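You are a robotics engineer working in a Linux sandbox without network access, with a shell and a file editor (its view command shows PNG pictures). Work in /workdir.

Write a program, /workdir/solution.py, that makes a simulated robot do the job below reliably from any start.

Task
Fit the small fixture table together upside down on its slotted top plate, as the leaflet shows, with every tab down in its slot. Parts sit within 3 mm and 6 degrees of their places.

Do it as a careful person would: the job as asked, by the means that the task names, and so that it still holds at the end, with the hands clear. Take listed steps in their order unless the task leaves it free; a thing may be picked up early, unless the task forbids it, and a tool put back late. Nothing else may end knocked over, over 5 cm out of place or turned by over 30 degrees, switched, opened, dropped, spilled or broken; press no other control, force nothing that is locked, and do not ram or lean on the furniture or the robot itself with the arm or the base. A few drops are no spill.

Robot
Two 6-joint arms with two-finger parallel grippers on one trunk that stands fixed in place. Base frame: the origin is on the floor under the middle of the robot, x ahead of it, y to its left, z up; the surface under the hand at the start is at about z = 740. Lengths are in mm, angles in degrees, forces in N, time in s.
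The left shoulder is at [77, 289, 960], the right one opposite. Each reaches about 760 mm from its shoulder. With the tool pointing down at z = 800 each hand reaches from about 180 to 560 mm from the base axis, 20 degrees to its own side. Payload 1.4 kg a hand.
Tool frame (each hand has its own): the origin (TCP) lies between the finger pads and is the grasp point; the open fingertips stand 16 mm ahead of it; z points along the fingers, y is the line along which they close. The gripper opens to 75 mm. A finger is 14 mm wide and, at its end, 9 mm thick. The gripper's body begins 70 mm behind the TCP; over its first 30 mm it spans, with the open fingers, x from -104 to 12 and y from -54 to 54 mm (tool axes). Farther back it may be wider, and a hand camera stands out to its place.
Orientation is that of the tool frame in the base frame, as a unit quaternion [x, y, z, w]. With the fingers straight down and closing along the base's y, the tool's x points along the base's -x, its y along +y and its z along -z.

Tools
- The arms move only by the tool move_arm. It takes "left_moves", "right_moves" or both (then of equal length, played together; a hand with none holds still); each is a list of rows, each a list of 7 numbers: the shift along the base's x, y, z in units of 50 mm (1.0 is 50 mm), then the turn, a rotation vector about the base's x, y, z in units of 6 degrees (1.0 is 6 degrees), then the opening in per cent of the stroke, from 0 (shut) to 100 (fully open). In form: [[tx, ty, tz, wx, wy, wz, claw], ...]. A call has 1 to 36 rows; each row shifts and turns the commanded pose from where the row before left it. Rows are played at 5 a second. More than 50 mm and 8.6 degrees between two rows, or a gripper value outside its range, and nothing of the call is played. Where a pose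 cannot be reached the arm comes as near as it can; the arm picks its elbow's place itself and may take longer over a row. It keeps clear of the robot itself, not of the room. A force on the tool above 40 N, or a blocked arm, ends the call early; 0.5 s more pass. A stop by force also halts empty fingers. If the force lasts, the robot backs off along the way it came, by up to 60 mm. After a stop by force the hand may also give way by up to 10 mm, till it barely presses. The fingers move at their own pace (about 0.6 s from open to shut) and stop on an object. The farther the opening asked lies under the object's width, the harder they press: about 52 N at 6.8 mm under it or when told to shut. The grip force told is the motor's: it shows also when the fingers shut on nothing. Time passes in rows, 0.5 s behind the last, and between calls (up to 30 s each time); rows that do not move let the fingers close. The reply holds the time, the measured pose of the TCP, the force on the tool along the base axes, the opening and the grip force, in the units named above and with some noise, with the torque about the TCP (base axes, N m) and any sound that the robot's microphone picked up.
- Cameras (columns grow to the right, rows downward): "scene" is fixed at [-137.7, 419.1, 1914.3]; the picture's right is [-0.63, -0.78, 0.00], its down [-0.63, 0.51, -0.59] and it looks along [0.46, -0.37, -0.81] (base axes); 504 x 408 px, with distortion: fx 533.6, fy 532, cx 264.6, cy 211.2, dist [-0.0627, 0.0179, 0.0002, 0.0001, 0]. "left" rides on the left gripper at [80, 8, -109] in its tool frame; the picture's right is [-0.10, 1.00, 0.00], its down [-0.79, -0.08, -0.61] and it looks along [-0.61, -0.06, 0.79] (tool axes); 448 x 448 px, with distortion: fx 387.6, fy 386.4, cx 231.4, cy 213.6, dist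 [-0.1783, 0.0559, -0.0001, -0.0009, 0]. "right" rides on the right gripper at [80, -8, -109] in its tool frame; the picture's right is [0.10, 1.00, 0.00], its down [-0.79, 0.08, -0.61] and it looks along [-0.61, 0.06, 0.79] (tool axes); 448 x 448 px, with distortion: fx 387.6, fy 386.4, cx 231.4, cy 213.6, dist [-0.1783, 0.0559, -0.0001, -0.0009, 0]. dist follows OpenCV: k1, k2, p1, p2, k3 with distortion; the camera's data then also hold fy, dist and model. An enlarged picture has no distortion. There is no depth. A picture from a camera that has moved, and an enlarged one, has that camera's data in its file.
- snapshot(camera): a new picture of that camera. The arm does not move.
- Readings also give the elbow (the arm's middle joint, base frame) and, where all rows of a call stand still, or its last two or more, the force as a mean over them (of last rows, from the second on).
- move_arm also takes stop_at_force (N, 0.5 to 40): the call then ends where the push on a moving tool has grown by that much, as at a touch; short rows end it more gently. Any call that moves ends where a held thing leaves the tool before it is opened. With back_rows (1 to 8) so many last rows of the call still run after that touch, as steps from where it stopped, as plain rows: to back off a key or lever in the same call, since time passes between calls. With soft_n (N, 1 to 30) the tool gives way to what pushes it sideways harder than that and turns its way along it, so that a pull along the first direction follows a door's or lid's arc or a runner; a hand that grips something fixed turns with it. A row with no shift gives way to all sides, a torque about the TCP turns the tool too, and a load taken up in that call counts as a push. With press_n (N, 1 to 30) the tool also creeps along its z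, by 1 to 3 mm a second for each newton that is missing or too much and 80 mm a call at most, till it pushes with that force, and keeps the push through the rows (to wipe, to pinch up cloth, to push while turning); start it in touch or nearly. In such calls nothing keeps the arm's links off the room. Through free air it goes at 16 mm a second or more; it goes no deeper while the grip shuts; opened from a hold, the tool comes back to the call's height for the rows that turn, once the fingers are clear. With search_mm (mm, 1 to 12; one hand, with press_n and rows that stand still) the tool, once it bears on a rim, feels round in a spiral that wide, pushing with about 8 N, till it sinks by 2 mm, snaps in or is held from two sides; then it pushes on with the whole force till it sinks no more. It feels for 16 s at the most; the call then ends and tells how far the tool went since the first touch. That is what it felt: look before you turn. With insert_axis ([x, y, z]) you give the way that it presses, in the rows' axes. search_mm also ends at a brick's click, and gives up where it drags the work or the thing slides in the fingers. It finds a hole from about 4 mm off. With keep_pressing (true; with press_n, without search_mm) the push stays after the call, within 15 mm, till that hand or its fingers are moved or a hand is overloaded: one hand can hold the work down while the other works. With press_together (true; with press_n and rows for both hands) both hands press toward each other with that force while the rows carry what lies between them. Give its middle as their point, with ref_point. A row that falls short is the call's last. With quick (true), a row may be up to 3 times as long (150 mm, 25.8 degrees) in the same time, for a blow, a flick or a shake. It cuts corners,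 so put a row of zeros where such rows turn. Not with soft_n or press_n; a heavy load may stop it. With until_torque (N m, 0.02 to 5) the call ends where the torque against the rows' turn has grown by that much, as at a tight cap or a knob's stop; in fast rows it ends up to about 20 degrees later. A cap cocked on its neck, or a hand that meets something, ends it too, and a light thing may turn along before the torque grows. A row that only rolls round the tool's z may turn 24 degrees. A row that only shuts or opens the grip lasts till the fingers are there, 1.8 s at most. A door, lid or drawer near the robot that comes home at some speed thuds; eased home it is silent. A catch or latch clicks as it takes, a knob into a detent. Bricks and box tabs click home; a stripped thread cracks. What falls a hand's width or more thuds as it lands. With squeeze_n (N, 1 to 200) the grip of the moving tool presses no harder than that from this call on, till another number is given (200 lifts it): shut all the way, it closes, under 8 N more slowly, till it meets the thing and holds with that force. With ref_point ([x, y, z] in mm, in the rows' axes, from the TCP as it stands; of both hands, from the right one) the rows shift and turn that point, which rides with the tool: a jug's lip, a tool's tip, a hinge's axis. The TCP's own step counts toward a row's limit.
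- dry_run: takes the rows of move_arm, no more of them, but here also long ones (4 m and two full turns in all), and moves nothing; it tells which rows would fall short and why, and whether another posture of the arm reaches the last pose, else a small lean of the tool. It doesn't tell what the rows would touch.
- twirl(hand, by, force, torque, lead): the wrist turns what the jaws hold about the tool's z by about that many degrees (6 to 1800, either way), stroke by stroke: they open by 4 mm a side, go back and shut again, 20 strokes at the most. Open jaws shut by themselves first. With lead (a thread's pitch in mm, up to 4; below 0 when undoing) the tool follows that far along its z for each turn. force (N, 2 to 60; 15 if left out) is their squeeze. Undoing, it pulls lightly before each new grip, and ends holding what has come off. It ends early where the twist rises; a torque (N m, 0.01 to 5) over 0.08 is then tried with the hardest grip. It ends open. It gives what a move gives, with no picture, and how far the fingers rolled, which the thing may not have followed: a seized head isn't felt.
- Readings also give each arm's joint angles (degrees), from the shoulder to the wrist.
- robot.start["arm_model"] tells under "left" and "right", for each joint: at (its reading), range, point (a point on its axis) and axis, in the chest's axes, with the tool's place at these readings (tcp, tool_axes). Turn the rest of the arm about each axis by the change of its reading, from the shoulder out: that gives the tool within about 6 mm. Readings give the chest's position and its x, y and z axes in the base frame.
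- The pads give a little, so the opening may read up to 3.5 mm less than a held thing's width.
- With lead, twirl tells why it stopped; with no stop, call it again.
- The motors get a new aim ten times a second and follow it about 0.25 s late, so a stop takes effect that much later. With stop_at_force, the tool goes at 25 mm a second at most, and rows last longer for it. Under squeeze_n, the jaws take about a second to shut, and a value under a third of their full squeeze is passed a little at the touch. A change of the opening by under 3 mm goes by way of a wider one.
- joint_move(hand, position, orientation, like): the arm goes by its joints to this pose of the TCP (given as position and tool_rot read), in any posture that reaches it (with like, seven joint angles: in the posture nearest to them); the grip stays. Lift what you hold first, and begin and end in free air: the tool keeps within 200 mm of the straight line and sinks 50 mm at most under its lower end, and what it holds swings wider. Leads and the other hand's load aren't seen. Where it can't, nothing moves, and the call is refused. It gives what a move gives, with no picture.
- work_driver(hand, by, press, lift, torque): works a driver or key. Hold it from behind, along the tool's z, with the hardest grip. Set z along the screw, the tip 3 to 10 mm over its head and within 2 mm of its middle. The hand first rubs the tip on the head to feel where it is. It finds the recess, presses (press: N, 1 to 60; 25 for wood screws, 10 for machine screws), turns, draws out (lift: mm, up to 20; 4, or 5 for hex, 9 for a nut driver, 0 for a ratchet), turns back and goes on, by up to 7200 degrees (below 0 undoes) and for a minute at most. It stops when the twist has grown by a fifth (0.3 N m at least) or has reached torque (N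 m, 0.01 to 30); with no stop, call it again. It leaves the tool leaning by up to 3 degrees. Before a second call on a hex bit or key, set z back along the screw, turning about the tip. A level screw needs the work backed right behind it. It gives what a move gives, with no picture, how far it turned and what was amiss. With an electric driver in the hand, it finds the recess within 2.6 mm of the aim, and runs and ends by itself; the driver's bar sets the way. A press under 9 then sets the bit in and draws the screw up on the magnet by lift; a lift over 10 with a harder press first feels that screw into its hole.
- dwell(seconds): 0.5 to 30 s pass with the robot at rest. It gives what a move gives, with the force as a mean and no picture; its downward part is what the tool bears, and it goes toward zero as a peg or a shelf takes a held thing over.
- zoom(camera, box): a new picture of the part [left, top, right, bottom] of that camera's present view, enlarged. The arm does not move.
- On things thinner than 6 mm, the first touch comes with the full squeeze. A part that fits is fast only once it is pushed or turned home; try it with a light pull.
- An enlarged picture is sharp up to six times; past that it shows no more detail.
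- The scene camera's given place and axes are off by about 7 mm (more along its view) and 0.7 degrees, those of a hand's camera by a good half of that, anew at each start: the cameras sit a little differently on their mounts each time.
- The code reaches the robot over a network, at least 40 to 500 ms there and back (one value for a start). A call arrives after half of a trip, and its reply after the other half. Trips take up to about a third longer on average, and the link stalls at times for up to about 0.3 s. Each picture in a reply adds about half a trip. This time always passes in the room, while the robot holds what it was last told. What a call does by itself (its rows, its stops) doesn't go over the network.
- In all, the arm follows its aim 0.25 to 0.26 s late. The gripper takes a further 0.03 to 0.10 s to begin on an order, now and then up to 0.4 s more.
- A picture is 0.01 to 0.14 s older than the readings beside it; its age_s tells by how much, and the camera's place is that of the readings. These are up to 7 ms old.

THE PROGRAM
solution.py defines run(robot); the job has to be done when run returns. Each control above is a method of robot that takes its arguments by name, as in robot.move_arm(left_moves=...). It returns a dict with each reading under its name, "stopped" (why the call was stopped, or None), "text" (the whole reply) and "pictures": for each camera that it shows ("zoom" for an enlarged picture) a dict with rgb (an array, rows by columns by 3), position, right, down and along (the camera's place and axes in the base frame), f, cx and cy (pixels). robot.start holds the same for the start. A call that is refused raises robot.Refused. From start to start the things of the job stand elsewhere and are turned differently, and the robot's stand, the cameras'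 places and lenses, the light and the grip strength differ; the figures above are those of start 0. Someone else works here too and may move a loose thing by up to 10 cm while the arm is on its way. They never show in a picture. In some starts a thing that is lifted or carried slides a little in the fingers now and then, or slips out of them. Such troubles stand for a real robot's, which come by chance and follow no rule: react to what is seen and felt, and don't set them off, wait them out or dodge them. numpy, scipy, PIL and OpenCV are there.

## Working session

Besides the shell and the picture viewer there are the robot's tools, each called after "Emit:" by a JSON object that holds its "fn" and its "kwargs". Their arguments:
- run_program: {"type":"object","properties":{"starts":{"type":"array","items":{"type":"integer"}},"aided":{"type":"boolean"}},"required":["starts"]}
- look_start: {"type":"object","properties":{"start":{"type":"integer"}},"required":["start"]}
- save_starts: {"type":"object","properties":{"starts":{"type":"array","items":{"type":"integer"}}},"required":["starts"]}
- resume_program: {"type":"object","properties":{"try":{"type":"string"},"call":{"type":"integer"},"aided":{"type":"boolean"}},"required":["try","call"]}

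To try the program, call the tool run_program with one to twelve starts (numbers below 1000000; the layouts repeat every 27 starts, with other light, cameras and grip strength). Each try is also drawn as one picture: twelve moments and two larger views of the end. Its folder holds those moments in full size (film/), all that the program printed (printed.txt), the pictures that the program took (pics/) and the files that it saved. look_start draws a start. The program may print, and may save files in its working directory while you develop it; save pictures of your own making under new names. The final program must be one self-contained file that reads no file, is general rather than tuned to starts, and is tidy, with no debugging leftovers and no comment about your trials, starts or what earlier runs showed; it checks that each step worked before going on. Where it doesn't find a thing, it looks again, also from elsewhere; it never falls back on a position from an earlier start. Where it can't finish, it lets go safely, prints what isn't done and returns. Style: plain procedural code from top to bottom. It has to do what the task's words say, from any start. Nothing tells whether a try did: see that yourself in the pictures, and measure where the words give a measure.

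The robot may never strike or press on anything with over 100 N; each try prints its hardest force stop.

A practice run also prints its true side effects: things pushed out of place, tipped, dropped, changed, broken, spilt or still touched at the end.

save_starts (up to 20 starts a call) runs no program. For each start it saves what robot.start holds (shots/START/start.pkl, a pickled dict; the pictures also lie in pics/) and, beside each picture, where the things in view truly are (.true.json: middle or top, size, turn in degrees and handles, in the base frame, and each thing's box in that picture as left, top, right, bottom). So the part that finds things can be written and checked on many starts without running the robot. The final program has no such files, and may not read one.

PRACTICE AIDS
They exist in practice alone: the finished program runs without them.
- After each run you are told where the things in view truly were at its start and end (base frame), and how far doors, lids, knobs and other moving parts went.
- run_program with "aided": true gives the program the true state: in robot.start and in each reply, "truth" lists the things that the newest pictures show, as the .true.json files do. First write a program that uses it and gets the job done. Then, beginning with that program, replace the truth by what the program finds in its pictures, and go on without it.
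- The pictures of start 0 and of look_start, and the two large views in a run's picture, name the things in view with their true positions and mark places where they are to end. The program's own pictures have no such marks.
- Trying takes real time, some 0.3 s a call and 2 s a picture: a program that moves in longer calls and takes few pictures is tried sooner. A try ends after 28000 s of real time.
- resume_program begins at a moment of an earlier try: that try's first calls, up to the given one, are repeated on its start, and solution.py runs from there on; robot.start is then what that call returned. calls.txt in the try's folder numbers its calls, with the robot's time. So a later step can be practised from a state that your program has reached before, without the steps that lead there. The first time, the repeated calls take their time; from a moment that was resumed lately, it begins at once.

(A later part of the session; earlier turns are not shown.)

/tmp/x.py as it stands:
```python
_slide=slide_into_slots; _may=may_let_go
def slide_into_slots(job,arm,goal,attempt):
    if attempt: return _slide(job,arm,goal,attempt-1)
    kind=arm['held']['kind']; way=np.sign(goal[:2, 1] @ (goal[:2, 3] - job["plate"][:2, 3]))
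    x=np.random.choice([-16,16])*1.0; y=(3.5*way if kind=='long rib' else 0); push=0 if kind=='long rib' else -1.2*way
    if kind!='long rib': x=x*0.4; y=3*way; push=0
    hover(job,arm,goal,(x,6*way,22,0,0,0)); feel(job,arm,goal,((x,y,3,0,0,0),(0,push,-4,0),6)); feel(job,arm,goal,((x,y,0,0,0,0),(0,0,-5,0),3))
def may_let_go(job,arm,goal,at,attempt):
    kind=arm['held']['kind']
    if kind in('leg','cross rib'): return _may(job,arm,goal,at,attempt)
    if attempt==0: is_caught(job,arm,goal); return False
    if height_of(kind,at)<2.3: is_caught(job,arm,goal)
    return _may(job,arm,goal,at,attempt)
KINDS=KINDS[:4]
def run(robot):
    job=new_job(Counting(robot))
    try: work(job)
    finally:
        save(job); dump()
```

```bash
cd /workdir; cat src/50_plan.py src/60_pick.py src/80_run.py
```

```text
# ---------------------------------------------------------------- planning
def seats_of(kind):
    """Where the parts of a kind belong, in the plate's frame."""
    if kind == "leg":
        return [shift(x, y, LEG_HIGH) for x in (-CELL_X, CELL_X) for y in (-CELL_Y, CELL_Y)]
    return [shift(x, y, BODY, yaw) for x, y, yaw in SHEETS[kind]["places"]]


def free_seats(job, kind):
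    taken = [part["seat"] for part in job["fitted"] + job["loose"] if part["seat"] is not None]
    return [seat for seat in seats_of(kind) if all(np.linalg.norm(seat[:3, 3] - other[:3, 3]) > 1 for other in taken)]


def fitted_boxes(job):
    return [box_of(part["kind"], job["plate"] @ part["seat"]) for part in job["fitted"]]


def loose_boxes(job, but=None):
    return [box_of(part["kind"], part["pose"]) for part in job["loose"] if part is not but]


def grip_pose(kind, grip):
    """The tool in the frame of a part, set off so that the slanted pads lie evenly over the place to hold."""
    tilt, back = grip
    if kind == "leg":
        return tool_pose(0.35 * tilt - 8, 0, -18, 0, tilt)
    return tool_pose(min(0.6 * tilt - 14, 3) - back, 0, -6.5, 0, tilt)


def width_of(kind):
    return LEG if kind == "leg" else THICK


def stance(job, arm, part, pose, grip, margin):
    """The best way for an arm to hold a part at a pose with this grip: its cost, the pose turned so
    that the hand faces along its x, and the loose legs that are in the way. margin is reach to spare."""
    kind, best = part["kind"], (np.inf, None, [])
    others = [other for other in job["loose"] if other is not part]
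    fixed = fitted_boxes(job) + [box_of(other["kind"], other["pose"]) for other in others if other["kind"] != "leg"]
    for yaw in range(0, 360, 90 if kind == "leg" else 180):
        A = pose @ shift(0, 0, 0, yaw)
        roll = abs((yaw_of(A) - bearing(arm, A[:3, 3]) + 180) % 360 - 180)
        beyond = shift(*carry(shift(0, 0, 0, bearing(arm, A[:3, 3])), [margin, 0, 50]))
        room = slack(arm, joints_for(arm, beyond @ A @ grip_pose(kind, grip))) if roll < 125 else -1
        if room < 0:
            continue
        hand = carry(A @ grip_pose(kind, grip), hand_points(width_of(kind) + 20))
        bulk = hand[np.linalg.norm(hand - A[:3, 3], axis=1) > 60]
        if gap(hand, fixed) < 2 or gap(bulk, fixed) < 7 or bulk[:, 2].min() < BENCH + 28:
            continue
        hand = np.vstack([hand, carry(A, part_points(kind))])
        gaps = [(gap(hand, [box_of("leg", leg["pose"])]), leg) for leg in others if leg["kind"] == "leg"]
        cost = 1.5 * max(0, 12 - room) + roll / 30 + sum(14 if d < job["berth"] else min(max(0, 20 - d), 13) for d, _ in gaps)
        if cost < best[0]:
            best = (cost, A, [leg for d, leg in gaps if d < job["berth"]])
    return best


def stances(job, part, pose, margin):
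    grips = LONG_GRIPS if part["kind"].startswith("long") else GRIPS
    return {(i, grip): stance(job, arm, part, pose, grip, margin) for i, arm in enumerate(job["arms"]) for grip in grips}


def best_move(job, part, takes, puts):
    """The best way to bring a part from one pose to another in one grip, from the stances at both."""
    costs = {(i, (tilt, back)): takes[i, (tilt, back)][0] + puts[i, (tilt, back)][0]
             + 0.3 * abs(tilt - 20) + 1.5 * max(0, tilt - 36) + back / 5
             + 6 * job["failed"].count((part["kind"], HANDS[i], (tilt, back))) for i, (tilt, back) in takes}
    i, grip = key = min(costs, key=costs.get)
    return dict(cost=costs[key], part=part, arm=job["arms"][i], grip=grip, source=takes[key][1], goal=puts[key][1],
                blockers=takes[key][2] + puts[key][2], seat=None, onward=False)


def resting_places(job, part):
    """Where a part could be set down: a sheet in an empty groove, a leg on the bare bench, clear of the work."""
    if part["kind"] != "leg":
        return [pose for pose in job["grooves"]
                if all(np.abs(carry(inv(pose), other["pose"][:3, 3])[1]) > 15 for other in job["loose"] if other["kind"] != "leg")]
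    boxes = loose_boxes(job, part) + [(job["plate"], np.array(PLATE) / 2)]
    spots = [spot for spot in job["bare"] if gap([(*spot, BENCH + 20)], boxes) > 48]
    return [shift(*spot, BENCH + LEG_HIGH, 0) for spot in spots if np.linalg.norm(spot - part["pose"][:2, 3]) > 30]


def relay(job, part, takes, puts):
    """The first half of the best way to bring a part to a seat by way of another seat or a resting place."""
    places = [(pose, None) for pose in resting_places(job, part)]
    if part["kind"] != "leg":
        places += [(job["plate"] @ seat, seat) for seat in free_seats(job, part["kind"])]
    places.sort(key=lambda place: max(np.linalg.norm(place[0][:2, 3] - arm["points"][0][:2]) for arm in job["arms"]))
    best = dict(cost=np.inf)
    for pose, seat in places[:8]:
        there = stances(job, part, pose, 3 if seat is None else 10)
        first, second = best_move(job, part, takes, there), best_move(job, part, there, puts)
        if first["cost"] + second["cost"] + 22 < best["cost"]:
            best = dict(first, cost=first["cost"] + second["cost"] + 22, seat=seat, onward=True)
    return best


def clear_away(job, leg, move):
    """A move that takes a leg out of the way of the hand and the part in another move."""
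    takes, plate = stances(job, leg, leg["pose"], 0), job["plate"][:3, 3]
    hand = carry(grip_pose(move["part"]["kind"], move["grip"]), hand_points(WIDE_OPEN)[::5])
    swept = np.vstack([carry(move[end], hand) for end in ("source", "goal")])
    places = [pose for pose in resting_places(job, leg) if gap(swept, [box_of("leg", pose)]) > 35]
    racks = [box_of(part["kind"], part["pose"]) for part in job["loose"] if part["kind"] != "leg"]
    places.sort(key=lambda pose: np.linalg.norm(pose[:3, 3] - leg["pose"][:3, 3]) / 4
                - min(gap([pose[:3, 3]], racks + [(job["plate"], np.array(PLATE) / 2)]), 130))
    moves = [best_move(job, leg, takes, stances(job, leg, pose, 3)) for pose in places[:10]]
    return min(moves, key=lambda option: option["cost"], default=dict(cost=np.inf))


def plan_move(job, kind):
    """What to move next so that a part of this kind gets into its seat, or None."""
    parts, seats = [part for part in job["loose"] if part["kind"] == kind], free_seats(job, kind)
    takes = [stances(job, part, part["pose"], 0) for part in parts]
    puts = [stances(job, parts[0], job["plate"] @ seat, 3 if kind == "cross rib" else 10) for seat in seats]
    moves = [[dict(best_move(job, part, take, put), seat=seat) for seat, put in zip(seats, puts)] for part, take in zip(parts, takes)]
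    costs = np.minimum([[move["cost"] for move in row] for row in moves], 100)
    if kind == "leg":  # far cells first, and for them first the legs that stand behind the plate
        behind = np.array([part["pose"][0, 3] > job["plate"][0, 3] + 40 for part in parts])
        far = np.array([(job["plate"] @ seat)[0, 3] > job["plate"][0, 3] for seat in seats])
        pairs = sorted(zip(*linear_sum_assignment(costs + 25 * np.outer(behind, ~far))),
                       key=lambda pair: (not far[pair[1]], not behind[pair[0]], -costs[pair]))
    else:
        pairs = sorted(zip(*linear_sum_assignment(costs)), key=lambda pair: (parts[pair[0]]["seat"] is None, -costs[pair]))
    for i, j in pairs:
        move = moves[i][j]
        if move["cost"] > 24 and not parts[i]["onward"]:
            move = min(move, relay(job, parts[i], takes[i], puts[j]), key=lambda option: option["cost"])
        for _ in range(3):
            if move["cost"] < np.inf and move["blockers"]:
                move = clear_away(job, move["blockers"][0], move)
        if move["cost"] < np.inf and not move["blockers"]:
            return move
    return None


def next_move(job, kind):
    """The next move for a kind of part; the hand passes loose legs more closely only if it has to."""
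    if all(part["kind"] != kind for part in job["loose"]):
        raise Mishap(f"no {kind} is to be seen")
    for job["berth"] in (11, 5, 1):
        move = plan_move(job, kind)
        if move:
            return move
    raise Mishap(f"no way was found to bring a {kind} to its seat")


# ---------------------------------------------------------------- taking and letting go
def face(pose, like, kind):
    """The pose of a part, turned by its symmetry to head as nearly as it can like another."""
    part = 90 if kind == "leg" else 180
    return pose @ shift(0, 0, 0, part * round((yaw_of(like) - yaw_of(pose)) / part))


def go_to_view(job, arm, kind, pose, headings=(0,)):
    """Brings the open hand to where its camera sees the whole top of a part at this pose."""
    back, up = (35, 75) if kind == "leg" else (SHEETS[kind]["length"] / 2 - 12, 95)
    pose = level(pose, pose[2, 3])
    for farther, tilt in ((0, 10), (30, 16), (65, 22), (100, 28)):
        views = [pose @ shift(0, 0, 0, heading) @ tool_pose(-back - farther, 0, up, 0, tilt) for heading in headings]
        T = max(views, key=lambda view: slack(arm, joints_for(arm, view)))
        if slack(arm, joints_for(arm, T)) > 4:
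            return travel(job, arm, T, WIDE_OPEN)
    T = within_reach(arm, pose @ tool_pose(-back, 0, up, 0, 18))
    if T is None:
        raise Mishap(f"the {arm['side']} arm can't get a view of a {kind}")
    return travel(job, arm, T, WIDE_OPEN)


def find_in_seat(job, pic, kind, seat):
    """Where a picture shows a part that is in its seat or stands higher in it, or None."""
    T, model = job["plate"] @ seat, top_model(kind)
    model = model[unblocked(carry(T @ shift(0, 0, 2), model[:, :3]), pic["camera"][:3, 3], fitted_boxes(job))]
    spread = [0.6, 0.6, 6, 0.3, 0.3, 0.3] if kind == "leg" else [0.3, 0.3, 6, 0.2, 4, 0.1]
    for heights, pitches in (([0], [0]), (span(6, 1) + 6, span(4, 1)), (span(12, 1) + 24, span(2, 1))):
        prior = inv(pic["camera"]) @ T @ shift(0, 0, np.mean(heights))
        prior = search(pic, prior, model, [[0], [0], heights - np.mean(heights), [0], [0] if kind == "leg" else pitches, [0]])
        seen, share, count, _ = refine(pic, prior, model, prior, spread, (2, 2, 2))
        NOTE(job, "seat", pic, seen, model, "%.2f %d" % (share, count), twist(inv(T) @ pic["camera"] @ seen))
        if share > 0.6 and count > 15:
            return pic["camera"] @ seen
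    return None


def find_loose(job, pic, part, expected):
    """Where a close picture shows a part that is expected on the bench or in a rack, or None."""
    kind, others = part["kind"], loose_boxes(job, part) + fitted_boxes(job)
    if kind == "leg":
        fits = [fit_top(pic, kind, expected @ shift(0, 0, 0, yaw), 8, others) for yaw in (-12, 0, 12)]
        fit, share = max(fits, key=lambda fit: fit[1])
        poses = [level(fit, BENCH + LEG_HIGH)] if share > 0.7 else find_legs([pic])
        pose = next((T for T in poses if np.linalg.norm(T[:3, 3] - expected[:3, 3]) < 15), None)
    else:
        pose = place_sheet(pic, kind, expected, others)
    if pose is None:
        return None
    fit, share = fit_top(pic, kind, pose, 3, others)
    NOTE(job, "inspect", pic, inv(pic["camera"]) @ (fit if share > 0.5 else pose), top_model(kind), kind, "%.2f" % share, twist(inv(expected) @ face(pose, expected, kind)), twist(inv(pose) @ (fit if share > 0.5 else pose)))
    return fit if share > 0.5 else pose


def inspect(job, arm, part, expected):
    """Looks at a loose part from close by, if need be from several sides, and notes its pose."""
    kind, seat = part["kind"], part["seat"]
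    for headings in ((0,), (-15, 15)) if seat is None else ((-25, 25), (-10, 10), (-45, 45)):
        go_to_view(job, arm, kind, expected, headings)
        pic = look(job, arm)
        if seat is None:
            pose = find_loose(job, pic, part, expected)
        else:
            pose = find_in_seat(job, pic, kind, seat) if see_plate(job, arm, pic) else None
        if pose is not None:
            part["pose"] = face(pose, expected, kind)
            return
    strike_off(job, part)
    job["missed"].append(expected[:3, 3])
    raise Mishap(f"a {kind} is not where it was")


def strike_off(job, part):
    job["loose"] = [other for other in job["loose"] if other is not part]


def held_model(kind):
    """The edges by which a part is seen in the hand."""
    if kind != "leg":
        return top_model(kind, 3)
    edge, low = LEG / 2, -LEG_HIGH
    return np.vstack([top_model(kind), line((-edge, -12, low), (-edge, 12, low), (0, 0, -1), 2)])


def see_held(job, arm, pic, least):
    """Corrects where the held part sits before the camera, if a picture shows this share of its edges."""
    held, model = arm["held"], held_model(arm["held"]["kind"])
    pic = dict(pic, hidden=np.arange(448)[:, None] + np.zeros(448) > 345)
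    if held["kind"] == "leg":
        spans, spread = [span(1, 0.5), span(1, 0.5), span(12, 0.5), [0], [0], [0]], [0.7, 0.7, 5, 0.2, 0.3, 0.3]
    else:
        spans, spread = [[0], span(2.5, 0.25), [0], [0], [0], span(1, 0.5)], [0.1, 1, 0.1, 0.1, 0.1, 0.4]
    prior = held["taken"] if held["kind"] == "leg" else held["seen"]
    seen, share, count, _ = refine(pic, search(pic, prior, model, spans), model, prior, spread, (3, 2, 2))
    NOTE(job, "held", pic, seen, model, "%.2f %d" % (share, count), twist(inv(prior) @ seen))
    if share > least:
        held["seen"] = seen


def holds(job, arm, kind):
    return width_of(kind) - 4 < opening_now(job, arm) < width_of(kind) + 2.5


def pick(job, arm, move):
    """Takes the part of a move in the hand; it has just been seen."""
    part = move["part"]
    kind, grip = part["kind"], grip_pose(part["kind"], move["grip"])
    T = part["pose"] @ grip
    travel(job, arm, shift(0, 0, 44 if kind == "leg" else 32) @ T, width_of(kind) + 20)
    if kind == "leg" and part["seat"] is None:
        pic = look(job, arm)
        fit, share = fit_top(pic, kind, part["pose"], 3)
        NOTE(job, "there", pic, inv(pic["camera"]) @ (part["pose"] if fit is None else fit), top_model(kind), "%.2f" % share, None if fit is None else twist(inv(part["pose"]) @ fit))
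        if fit is not None and share < 0.3:
            raise Mishap("a leg is no longer under the hand")
    steer(job, arm, [(aim_for(arm, shift(0, 0, 30) @ T), 2), (aim_for(arm, shift(0, 0, 2) @ T), 4)], rest=1)
    NOTE(job, "above", None, None, None, step_between(T, where(job, arm)))
    if np.abs(step_between(T, where(job, arm))[:3]).max() > 6:
        settle(job, arm, shift(0, 0, 2) @ T)
        steer(job, arm, [(aim_for(arm, shift(0, 0, 2) @ T), 2)], rest=2)
        NOTE(job, "above2", None, None, None, step_between(T, where(job, arm)))
    if np.abs(step_between(T, where(job, arm))[:3]).max() > 9:
        raise Mishap(f"the fingers did not get down over a {kind}")
    settle(job, arm, shift(0, 0, 2) @ T)
    steer(job, arm, [(aim_for(arm, T), 1)])
    set_claw(job, arm, 0.0)
    if not holds(job, arm, kind):
        raise Mishap(f"the fingers closed on no {kind}")
    pic = look(job, arm)
    off = twist(grip @ inv(pic["camera"] @ inv(true_mount(arm))) @ part["pose"])
    NOTE(job, "grasp", None, None, None, off, opening_now(job, arm))
    seen = inv(grip @ true_mount(arm)) @ turn(off * [1, 0, 1, 0, 1, 0])
    arm["held"] = dict(kind=kind, move=move, taken=seen, seen=seen)
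    see_held(job, arm, pic, 0.4)
    strike_off(job, part)


def let_go(job, arm):
    """Takes the load off the joints, opens the fingers a little and lifts the hand clear."""
    arm["held"], q = None, joints_now(job, arm)
    steer(job, arm, [(q, 2)])
    if arm["opening"] == 0:
        set_claw(job, arm, min(opening_now(job, arm) + 12.5, WIDE_OPEN))
    way = [joints_for(arm, shift(0, 0, height) @ true_pose(arm, q)) for height in (12, 26, 40, 52)]
    steer(job, arm, [(q, 2) for q in way if slack(arm, q) > -3])


# ---------------------------------------------------------------- the job
def deliver(job, arm, seat, goal):
    """Brings the held part into a seat, or without one to a resting place, and lets go."""
    move = arm["held"]["move"]
    if seat is None:
        set_down(job, arm, goal)
    else:
        fit_in(job, arm, seat, goal)
    job["loose"].append(dict(move["part"], pose=level(where(job, arm) @ in_hand(arm), goal[2, 3]), seat=seat,
                             onward=move["onward"], side=arm["side"]))
    let_go(job, arm)


def carry_out(job, move):
    arm, job["move"] = move["arm"], move
    NOTE(job, "MOVE", None, None, None, move["part"]["kind"], arm["side"], move["grip"], move["source"][:2, 3], move["goal"][:2, 3], "seat" * (move["seat"] is not None), "onward" * move["onward"])
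    take_turn(job, arm)
    inspect(job, arm, move["part"], move["source"])
    pick(job, arm, move)
    deliver(job, arm, move["seat"], move["goal"])
    job["move"] = None


def is_down(job, part, pose):
    kind = part["kind"]
    return pose is not None and height_of(kind, offset_of(kind, pose, face(job["plate"] @ part["seat"], pose, kind))) < 2.5


def check_seat(job, part):
    """Looks whether a part that stands in its seat is all the way down, and fits it anew if it isn't."""
    arm, kind, seat = job["arms"][HANDS.index(part["side"])], part["kind"], part["seat"]
    take_turn(job, arm)
    inspect(job, arm, part, face(job["plate"] @ seat, part["pose"], kind))
    if is_down(job, part, part["pose"]):
        strike_off(job, part)
        job["fitted"].append(part)
        return
    move = best_move(job, part, stances(job, part, part["pose"], 0), stances(job, part, job["plate"] @ seat, 0))
    if move["cost"] == np.inf or move["blockers"]:
        raise Mishap(f"a {kind} stands high in its seat and can't be gripped")
    carry_out(job, dict(move, seat=seat))


def missing(job):
    """The kinds of the parts that are still to be fitted, in their order."""
    fitted = [part["kind"] for part in job["fitted"]]
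    return [kind for kind in KINDS for _ in range(len(seats_of(kind)) - fitted.count(kind))]


def check_all(job):
    """Looks over the whole table; parts that aren't seen to be down count as loose again."""
    doubtful = list(job["fitted"])
    for arm, heading in itertools.product(sorted(job["arms"], key=lambda arm: arm["parked"]), (0, -35, 35)):
        middle = job["plate"][:3, 3]
        T = within_reach(arm, shift(*middle[:2], 0, bearing(arm, middle) + heading) @ tool_pose(-70, 0, 955, 0, 5))
        if doubtful and T is not None:
            take_turn(job, arm)
            travel(job, arm, T, WIDE_OPEN)
            pic = look(job, arm)
            if see_plate(job, arm, pic):
                doubtful = [part for part in doubtful if not is_down(job, part, find_in_seat(job, pic, part["kind"], part["seat"]))]
                NOTE(job, "CHECK", None, None, None, len(doubtful))
    job["fitted"] = [part for part in job["fitted"] if all(part is not other for other in doubtful)]
    job["loose"] += doubtful


def put_back(job, arm):
    """Stands the held part where it came from, or on another resting place."""
    move = arm["held"]["move"]
    part, goal = move["part"], move["part"]["pose"]
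    if part["seat"] is not None:
        options = [stance(job, arm, part, pose, move["grip"], 0) for pose in resting_places(job, part)[:12]]
        goal = min([option for option in options if not option[2]], key=lambda option: option[0], default=[0, None])[1]
    arm["held"]["move"] = dict(move, onward=False)
    if goal is None:
        deliver(job, arm, part["seat"], part["pose"])
    else:
        deliver(job, arm, None, goal)


def recover(job):
    """Gets the hands empty after a mishap, and notes what has to be looked for or done in another way."""
    move, job["move"], job["stale"] = job["move"], None, True
    for arm in job["arms"]:
        if arm["held"] and not holds(job, arm, arm["held"]["kind"]):
            move, job["stale"] = arm["held"]["move"], False
            away = [np.linalg.norm(where(job, arm)[:2, 3] - move[end][:2, 3]) for end in ("source", "goal")]
            fallen = dict(pose=move["goal"], seat=move["seat"], onward=move["onward"], side=arm["side"])
            job["loose"].append(dict(move["part"], **fallen) if away[1] < away[0] else move["part"])
            arm["held"] = None
    if move and job["stale"]:
        job["failed"].append((move["part"]["kind"], move["arm"]["side"], move["grip"]))
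    for arm in job["arms"]:
        if arm["held"]:
            put_back(job, arm)
        elif not arm["parked"]:
            let_go(job, arm)


def take_step(job):
    """Does the next thing that the job needs."""
    if job["stale"]:
        survey(job)
        job["stale"] = False
    kind = missing(job)[0]
    standing = [part for part in job["loose"] if part["kind"] == kind and part["seat"] is not None and not part["onward"]]
    if standing:
        check_seat(job, standing[0])
    else:
        carry_out(job, next_move(job, kind))


def withdraw(job):
    """Lowers what a hand still holds till it rests, lets go, and takes both hands away."""
    for arm in sorted(job["arms"], key=lambda arm: not arm["held"]):
        if arm["held"] and holds(job, arm, arm["held"]["kind"]):
            T = where(job, arm)
            for drop in range(10, int((T @ in_hand(arm) @ foot_of(arm["held"]["kind"]))[2, 3] - BENCH) + 20, 10):
                steer(job, arm, [(aim_for(arm, shift(0, 0, -drop) @ T), 3)])
                if where(job, arm)[2, 3] > T[2, 3] - drop + 15:
                    break
        if arm["opening"] == 0:
            let_go(job, arm)
        park(job, arm)


def new_job(robot):
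    return dict(robot=robot, reply=robot.start, arms=[make_arm(robot.start, side) for side in HANDS], plate=None,
                loose=[], fitted=[], grooves=[], bare=[], missed=[], failed=[], berth=11, move=None, stale=True)


def work(job):
    setbacks, troubled, checked = [], False, False
    for _ in range(90):
        try:
            if troubled:
                recover(job)
                troubled = False
            if setbacks.count(len(job["fitted"])) > 4:
                break
            if missing(job):
                take_step(job)
            elif not checked:
                check_all(job)
                checked = True
            else:
                break
        except (Mishap, job["robot"].Refused) as mishap:
            print(f"{job['reply']['t']:.0f} s: {mishap}")
            NOTE(job, "MISHAP", None, None, None, mishap)
            setbacks, troubled = setbacks + [len(job["fitted"])], True
            if setbacks.count(len(job["fitted"])) > 7:
                break
    try:
        withdraw(job)
    except (Mishap, job["robot"].Refused) as mishap:
        print(f"The hands could not be taken away: {mishap}")
    print("Not fitted: " + ", ".join(missing(job)) if missing(job) else "The table is put together.")
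```

```bash
cd /workdir; grep -E "TUG" runs/031*start6/log.txt | cut -c1-100; cat dev/mk.sh dev/x_full.py dev/hooks.py dev/summ.py dev/ed.py; ls dev
```

```text
 162.9   TUG  21.2 z 6.2
 183.2   TUG  6.1 z 1.1
 222.9   TUG  21.1 z 6.2
 243.3   TUG  7.0 z 0.6
 440.4   TUG  8.4 z 4.6
 461.4   TUG  7.4 z 2.9
 499.6   TUG  10.2 z 5.5
 526.7   TUG  5.0 z 2.5
 603.2   TUG  18.4 z 7.0
 624.6   TUG  2.6 z 1.3
 665.2   TUG  28.8 z 4.5
 686.2   TUG  5.2 z -1.5
cat /workdir/src/[1-8]*.py /workdir/dev/hooks.py /tmp/x.py > /workdir/solution.py
def run(robot):
    job=new_job(Counting(robot))
    try: work(job)
    finally:
        save(job); dump()


# ======== dev hooks
import pickle,time
np.set_printoptions(precision=2,suppress=True,linewidth=170)
LOG=[]; _LOGF=open('log.txt','w')
def say(*a): print(*a,file=_LOGF,flush=True)
def things(r):
    th=r.get('truth') or []; return th['things'] if isinstance(th,dict) else th
_look=look
def look(job,arm):
    pic=_look(job,arm); pic['side']=arm['side']; pic['n']=len(LOG); pic['t']=job['reply']['t']; pic['opening']=opening_now(job,arm)
    LOG.append(dict({k:v for k,v in pic.items() if k not in('colours','slopes','hidden')},errors=arm['errors'].copy(),held=arm['held'] and dict(arm['held'])))
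    return pic
def save(job,name='state'):
    pickle.dump({k:v for k,v in job.items() if k not in('robot','reply','pics')},open(name+'.pkl','wb'))
def dump(): pickle.dump(LOG,open('log.pkl','wb'))
def load(robot,f):
    job=pickle.load(open(f,'rb')); job.update(robot=robot,reply=robot.start); return job
def NOTE(job,tag,pic,T,model,*a):
    say('%6.1f'%job['reply']['t'],tag,('#%d'%pic['n'] if pic else ''),*[np.round(x,1) if isinstance(x,np.ndarray) else x for x in a])
    if pic is not None: LOG[pic['n']].setdefault('marks',[]).append((tag,project(pic,carry(T,model[:,:3]))))
NCALL=[0]
class Counting:
    def __init__(s,r): s.r=r; s.start=r.start; s.Refused=r.Refused
    def __getattr__(s,k):
        def f(**o): NCALL[0]+=1; return getattr(s.r,k)(**o)
        return f
_carry_out=carry_out
def carry_out(job,move):
    os.makedirs('states',exist_ok=True); save(job,'states/%d'%NCALL[0]); say('---- call',NCALL[0]); return _carry_out(job,move)
import os
import re,glob,sys,numpy as np
T={'long rib':52.45,'long apron':52.45,'short apron':24.05,'cross rib':57.35,'leg':0}
full=len(sys.argv)>2
for f in sorted(glob.glob(sys.argv[1]+'/log.txt')):
    moves=[];chk=[]
    for l in open(f):
        if 'MOVE' in l:
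            m=re.search(r'MOVE\s+(.*?) (left|right) \((\d+), ([\d.]+)\)',l); moves.append(dict(k=m[1],tag=m[2][0].upper()+m[3]+'o'*(m[4]!='0.0')+'*'*('seat' not in l or 'onward' in l),z=[],t=l.split()[0],x=[]))
        elif 'SEEN' in l:
            v=np.array(re.findall(r'\[([^\]]*)\]',l)[0].split(),float); moves[-1]['z'].append(v[2]+T[moves[-1]['k']]*abs(np.sin(np.radians(v[4]))))
        elif 'MISHAP' in l and moves: moves[-1]['x'].append('!'+('slip' if 'left the tool' in l else l.split('MISHAP')[1].strip()))
        elif 'SLID' in l: moves[-1]['x'].append('SLID')
        elif 'CHECK' in l: chk.append(l.split()[-1])
    out=[]
    for m in moves:
        z=m['z'][::2]
        if len(z)>1 or m['x'] or full: out.append('%s %s@%s %s %s'%(m['k'],m['tag'],m['t'],','.join('%.1f'%a for a in z),' '.join(m['x'])))
    print(f.split('/')[1],len(moves),'moves; check',','.join(chk),*['\n    '+o for o in out])
def sub(f,a,b,count=1):
    f='/workdir/src/'+f; s=open(f).read(); assert a in s,(f,a); open(f,'w').write(s.replace(a,b,count))
def cut(f,start,end,new):
    f='/workdir/src/'+f; s=open(f).read(); i=s.index(start); j=s.index(end,i+1) if end else len(s); open(f,'w').write(s[:i]+new+s[j:])
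det.py
ed.py
hooks.py
landing.py
layouts.pkl
ld.py
lib.py
mk.sh
mont.py
montage.py
plan_test.py
platefit.py
summ.py
sweep_test.py
x1.py
x_full.py
xbase.py
xkin.py
```

```bash
cd /workdir; grep -E "MOVE|SEEN|TUG" runs/031*start6/log.txt | sed -n 20,36p | cut -c1-120; awk '$1>430 && $1<446' runs/031_start6/log.txt | cut -c1-150; grep -h above2 runs/03[01]*/log.txt | head; cp dev/x_full.py /tmp/x.py; sh dev/mk.sh
```

```text
 398.0   SEEN  [-1.2  0.1 -0.2 -0.2  0.1 -0.1]
 406.1 MOVE  long apron left (20, 0.0) [440.7 466.6] [511.3 128.6] seat 
 435.2   SEEN  [-6.3  0.2  4.8 -0.7 -0.1 -0.1]
 440.4   TUG  8.4 z 4.6
 443.4   SEEN  [ 1.1  4.3 43.8 -0.9 -0.2  0.2]
 456.1   SEEN  [-0.2 -0.4  2.5 -0.5  0.1  0.1]
 461.4   TUG  7.4 z 2.9
 469.2 MOVE  long apron left (20, 0.0) [441.  419.3] [360.6 123.3] seat 
 494.3   SEEN  [ 6.9 -6.7  5.4 -0.9 -0.1 -0.1]
 499.6   TUG  10.2 z 5.5
 502.5   SEEN  [ 2.3 -9.6 48.2 -0.9  0.6  0. ]
 521.5   SEEN  [-0.4 -0.1  2.   0.3 -0.2  0.1]
 526.7   TUG  5.0 z 2.5
 535.0 MOVE  short apron right (20, 0.0) [ 505.1 -218.7] [498.5 -58.8]  onward
 566.7 MOVE  short apron left (28, 0.0) [496.3 -59.4] [432.3 242.3] seat 
 598.0   SEEN  [6.5 6.  6.9 0.1 0.  0. ]
 603.2   TUG  18.4 z 7.0
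 430.6   feel  [ 0.   6.  55.5  0.   0.   0. ] -> [ 1.5  5.9 53.5 -0.3  0.1 -0.4]
 432.1   feel  [-6.4  6.  22.   0.   0.   0. ] -> [-4.7  5.7 21.6 -0.2  0.1 -0.4]
 433.9   feel  [-6.4  3.   3.   0.   0.   0. ] -> [-7.1 -0.3  3.9 -0.8  0.  -0.1]
 435.2   feel  [-6.4  3.   0.   0.   0.   0. ] -> [-6.6 -1.1  3.3 -0.6  0.  -0.1]
 435.2 plate #65 0.90 138 [ 0.3  0.1 -1.   0.3  0.1 -0. ] [0.1 0.1 0.1]
 435.2 held #65 0.89 113 [ 0.  0. -0.  0. -0. -0.]
 435.2   SEEN  [-6.3  0.2  4.8 -0.7 -0.1 -0.1]
 437.3   feel  [ 1.6 -1.3  2.6  0.   0.   0. ] -> [ 3.1 -1.6  6.1 -0.1 -0.5 -0.1]
 439.2   feel  [-14.4  -1.3   2.6   0.    0.    0. ] -> [-5.2 -1.1  2.2  0.2 -1.2 -0. ]
 440.4   feel  [-6.4 -1.3  2.6  0.   0.   0. ] -> [-1.7 -0.5  2.9  0.1 -1.4 -0. ]
 440.4   TUG  8.4 z 4.6
 443.4   feel  [ 0.   6.  55.5  0.   0.   0. ] -> [ 0.8  3.7 46.5 -0.7 -0.4 -0. ]
 443.4 plate #66 0.96 170 [ 0.3 -0.3  1.4  0.2 -0.  -0. ] [0.1 0.2 0.2]
 443.4 held #66 0.91 115 [ 0.   0.  -0.   0.  -0.   0.1]
 443.4   SEEN  [ 1.1  4.3 43.8 -0.9 -0.2  0.2]
 444.4   feel  [ 0.   6.  55.5  0.   0.   0. ] -> [ 0.   3.2 46.4 -0.8 -0.3  0.2]
 445.9   feel  [-3.5  6.  22.  -3.5  2.2  0. ] -> [-2.9  5.  19.6 -3.5  2.   0.2]
 377.1 above2  [-0.5  0.   2.4 -0.  -0.1 -0. ]
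 644.2 above2  [-0.3  0.1  1.7  0.2 -0.  -0.1]
 304.1 above2  [ 0.7  0.8  2.3  0.  -0.3  0.2]
```

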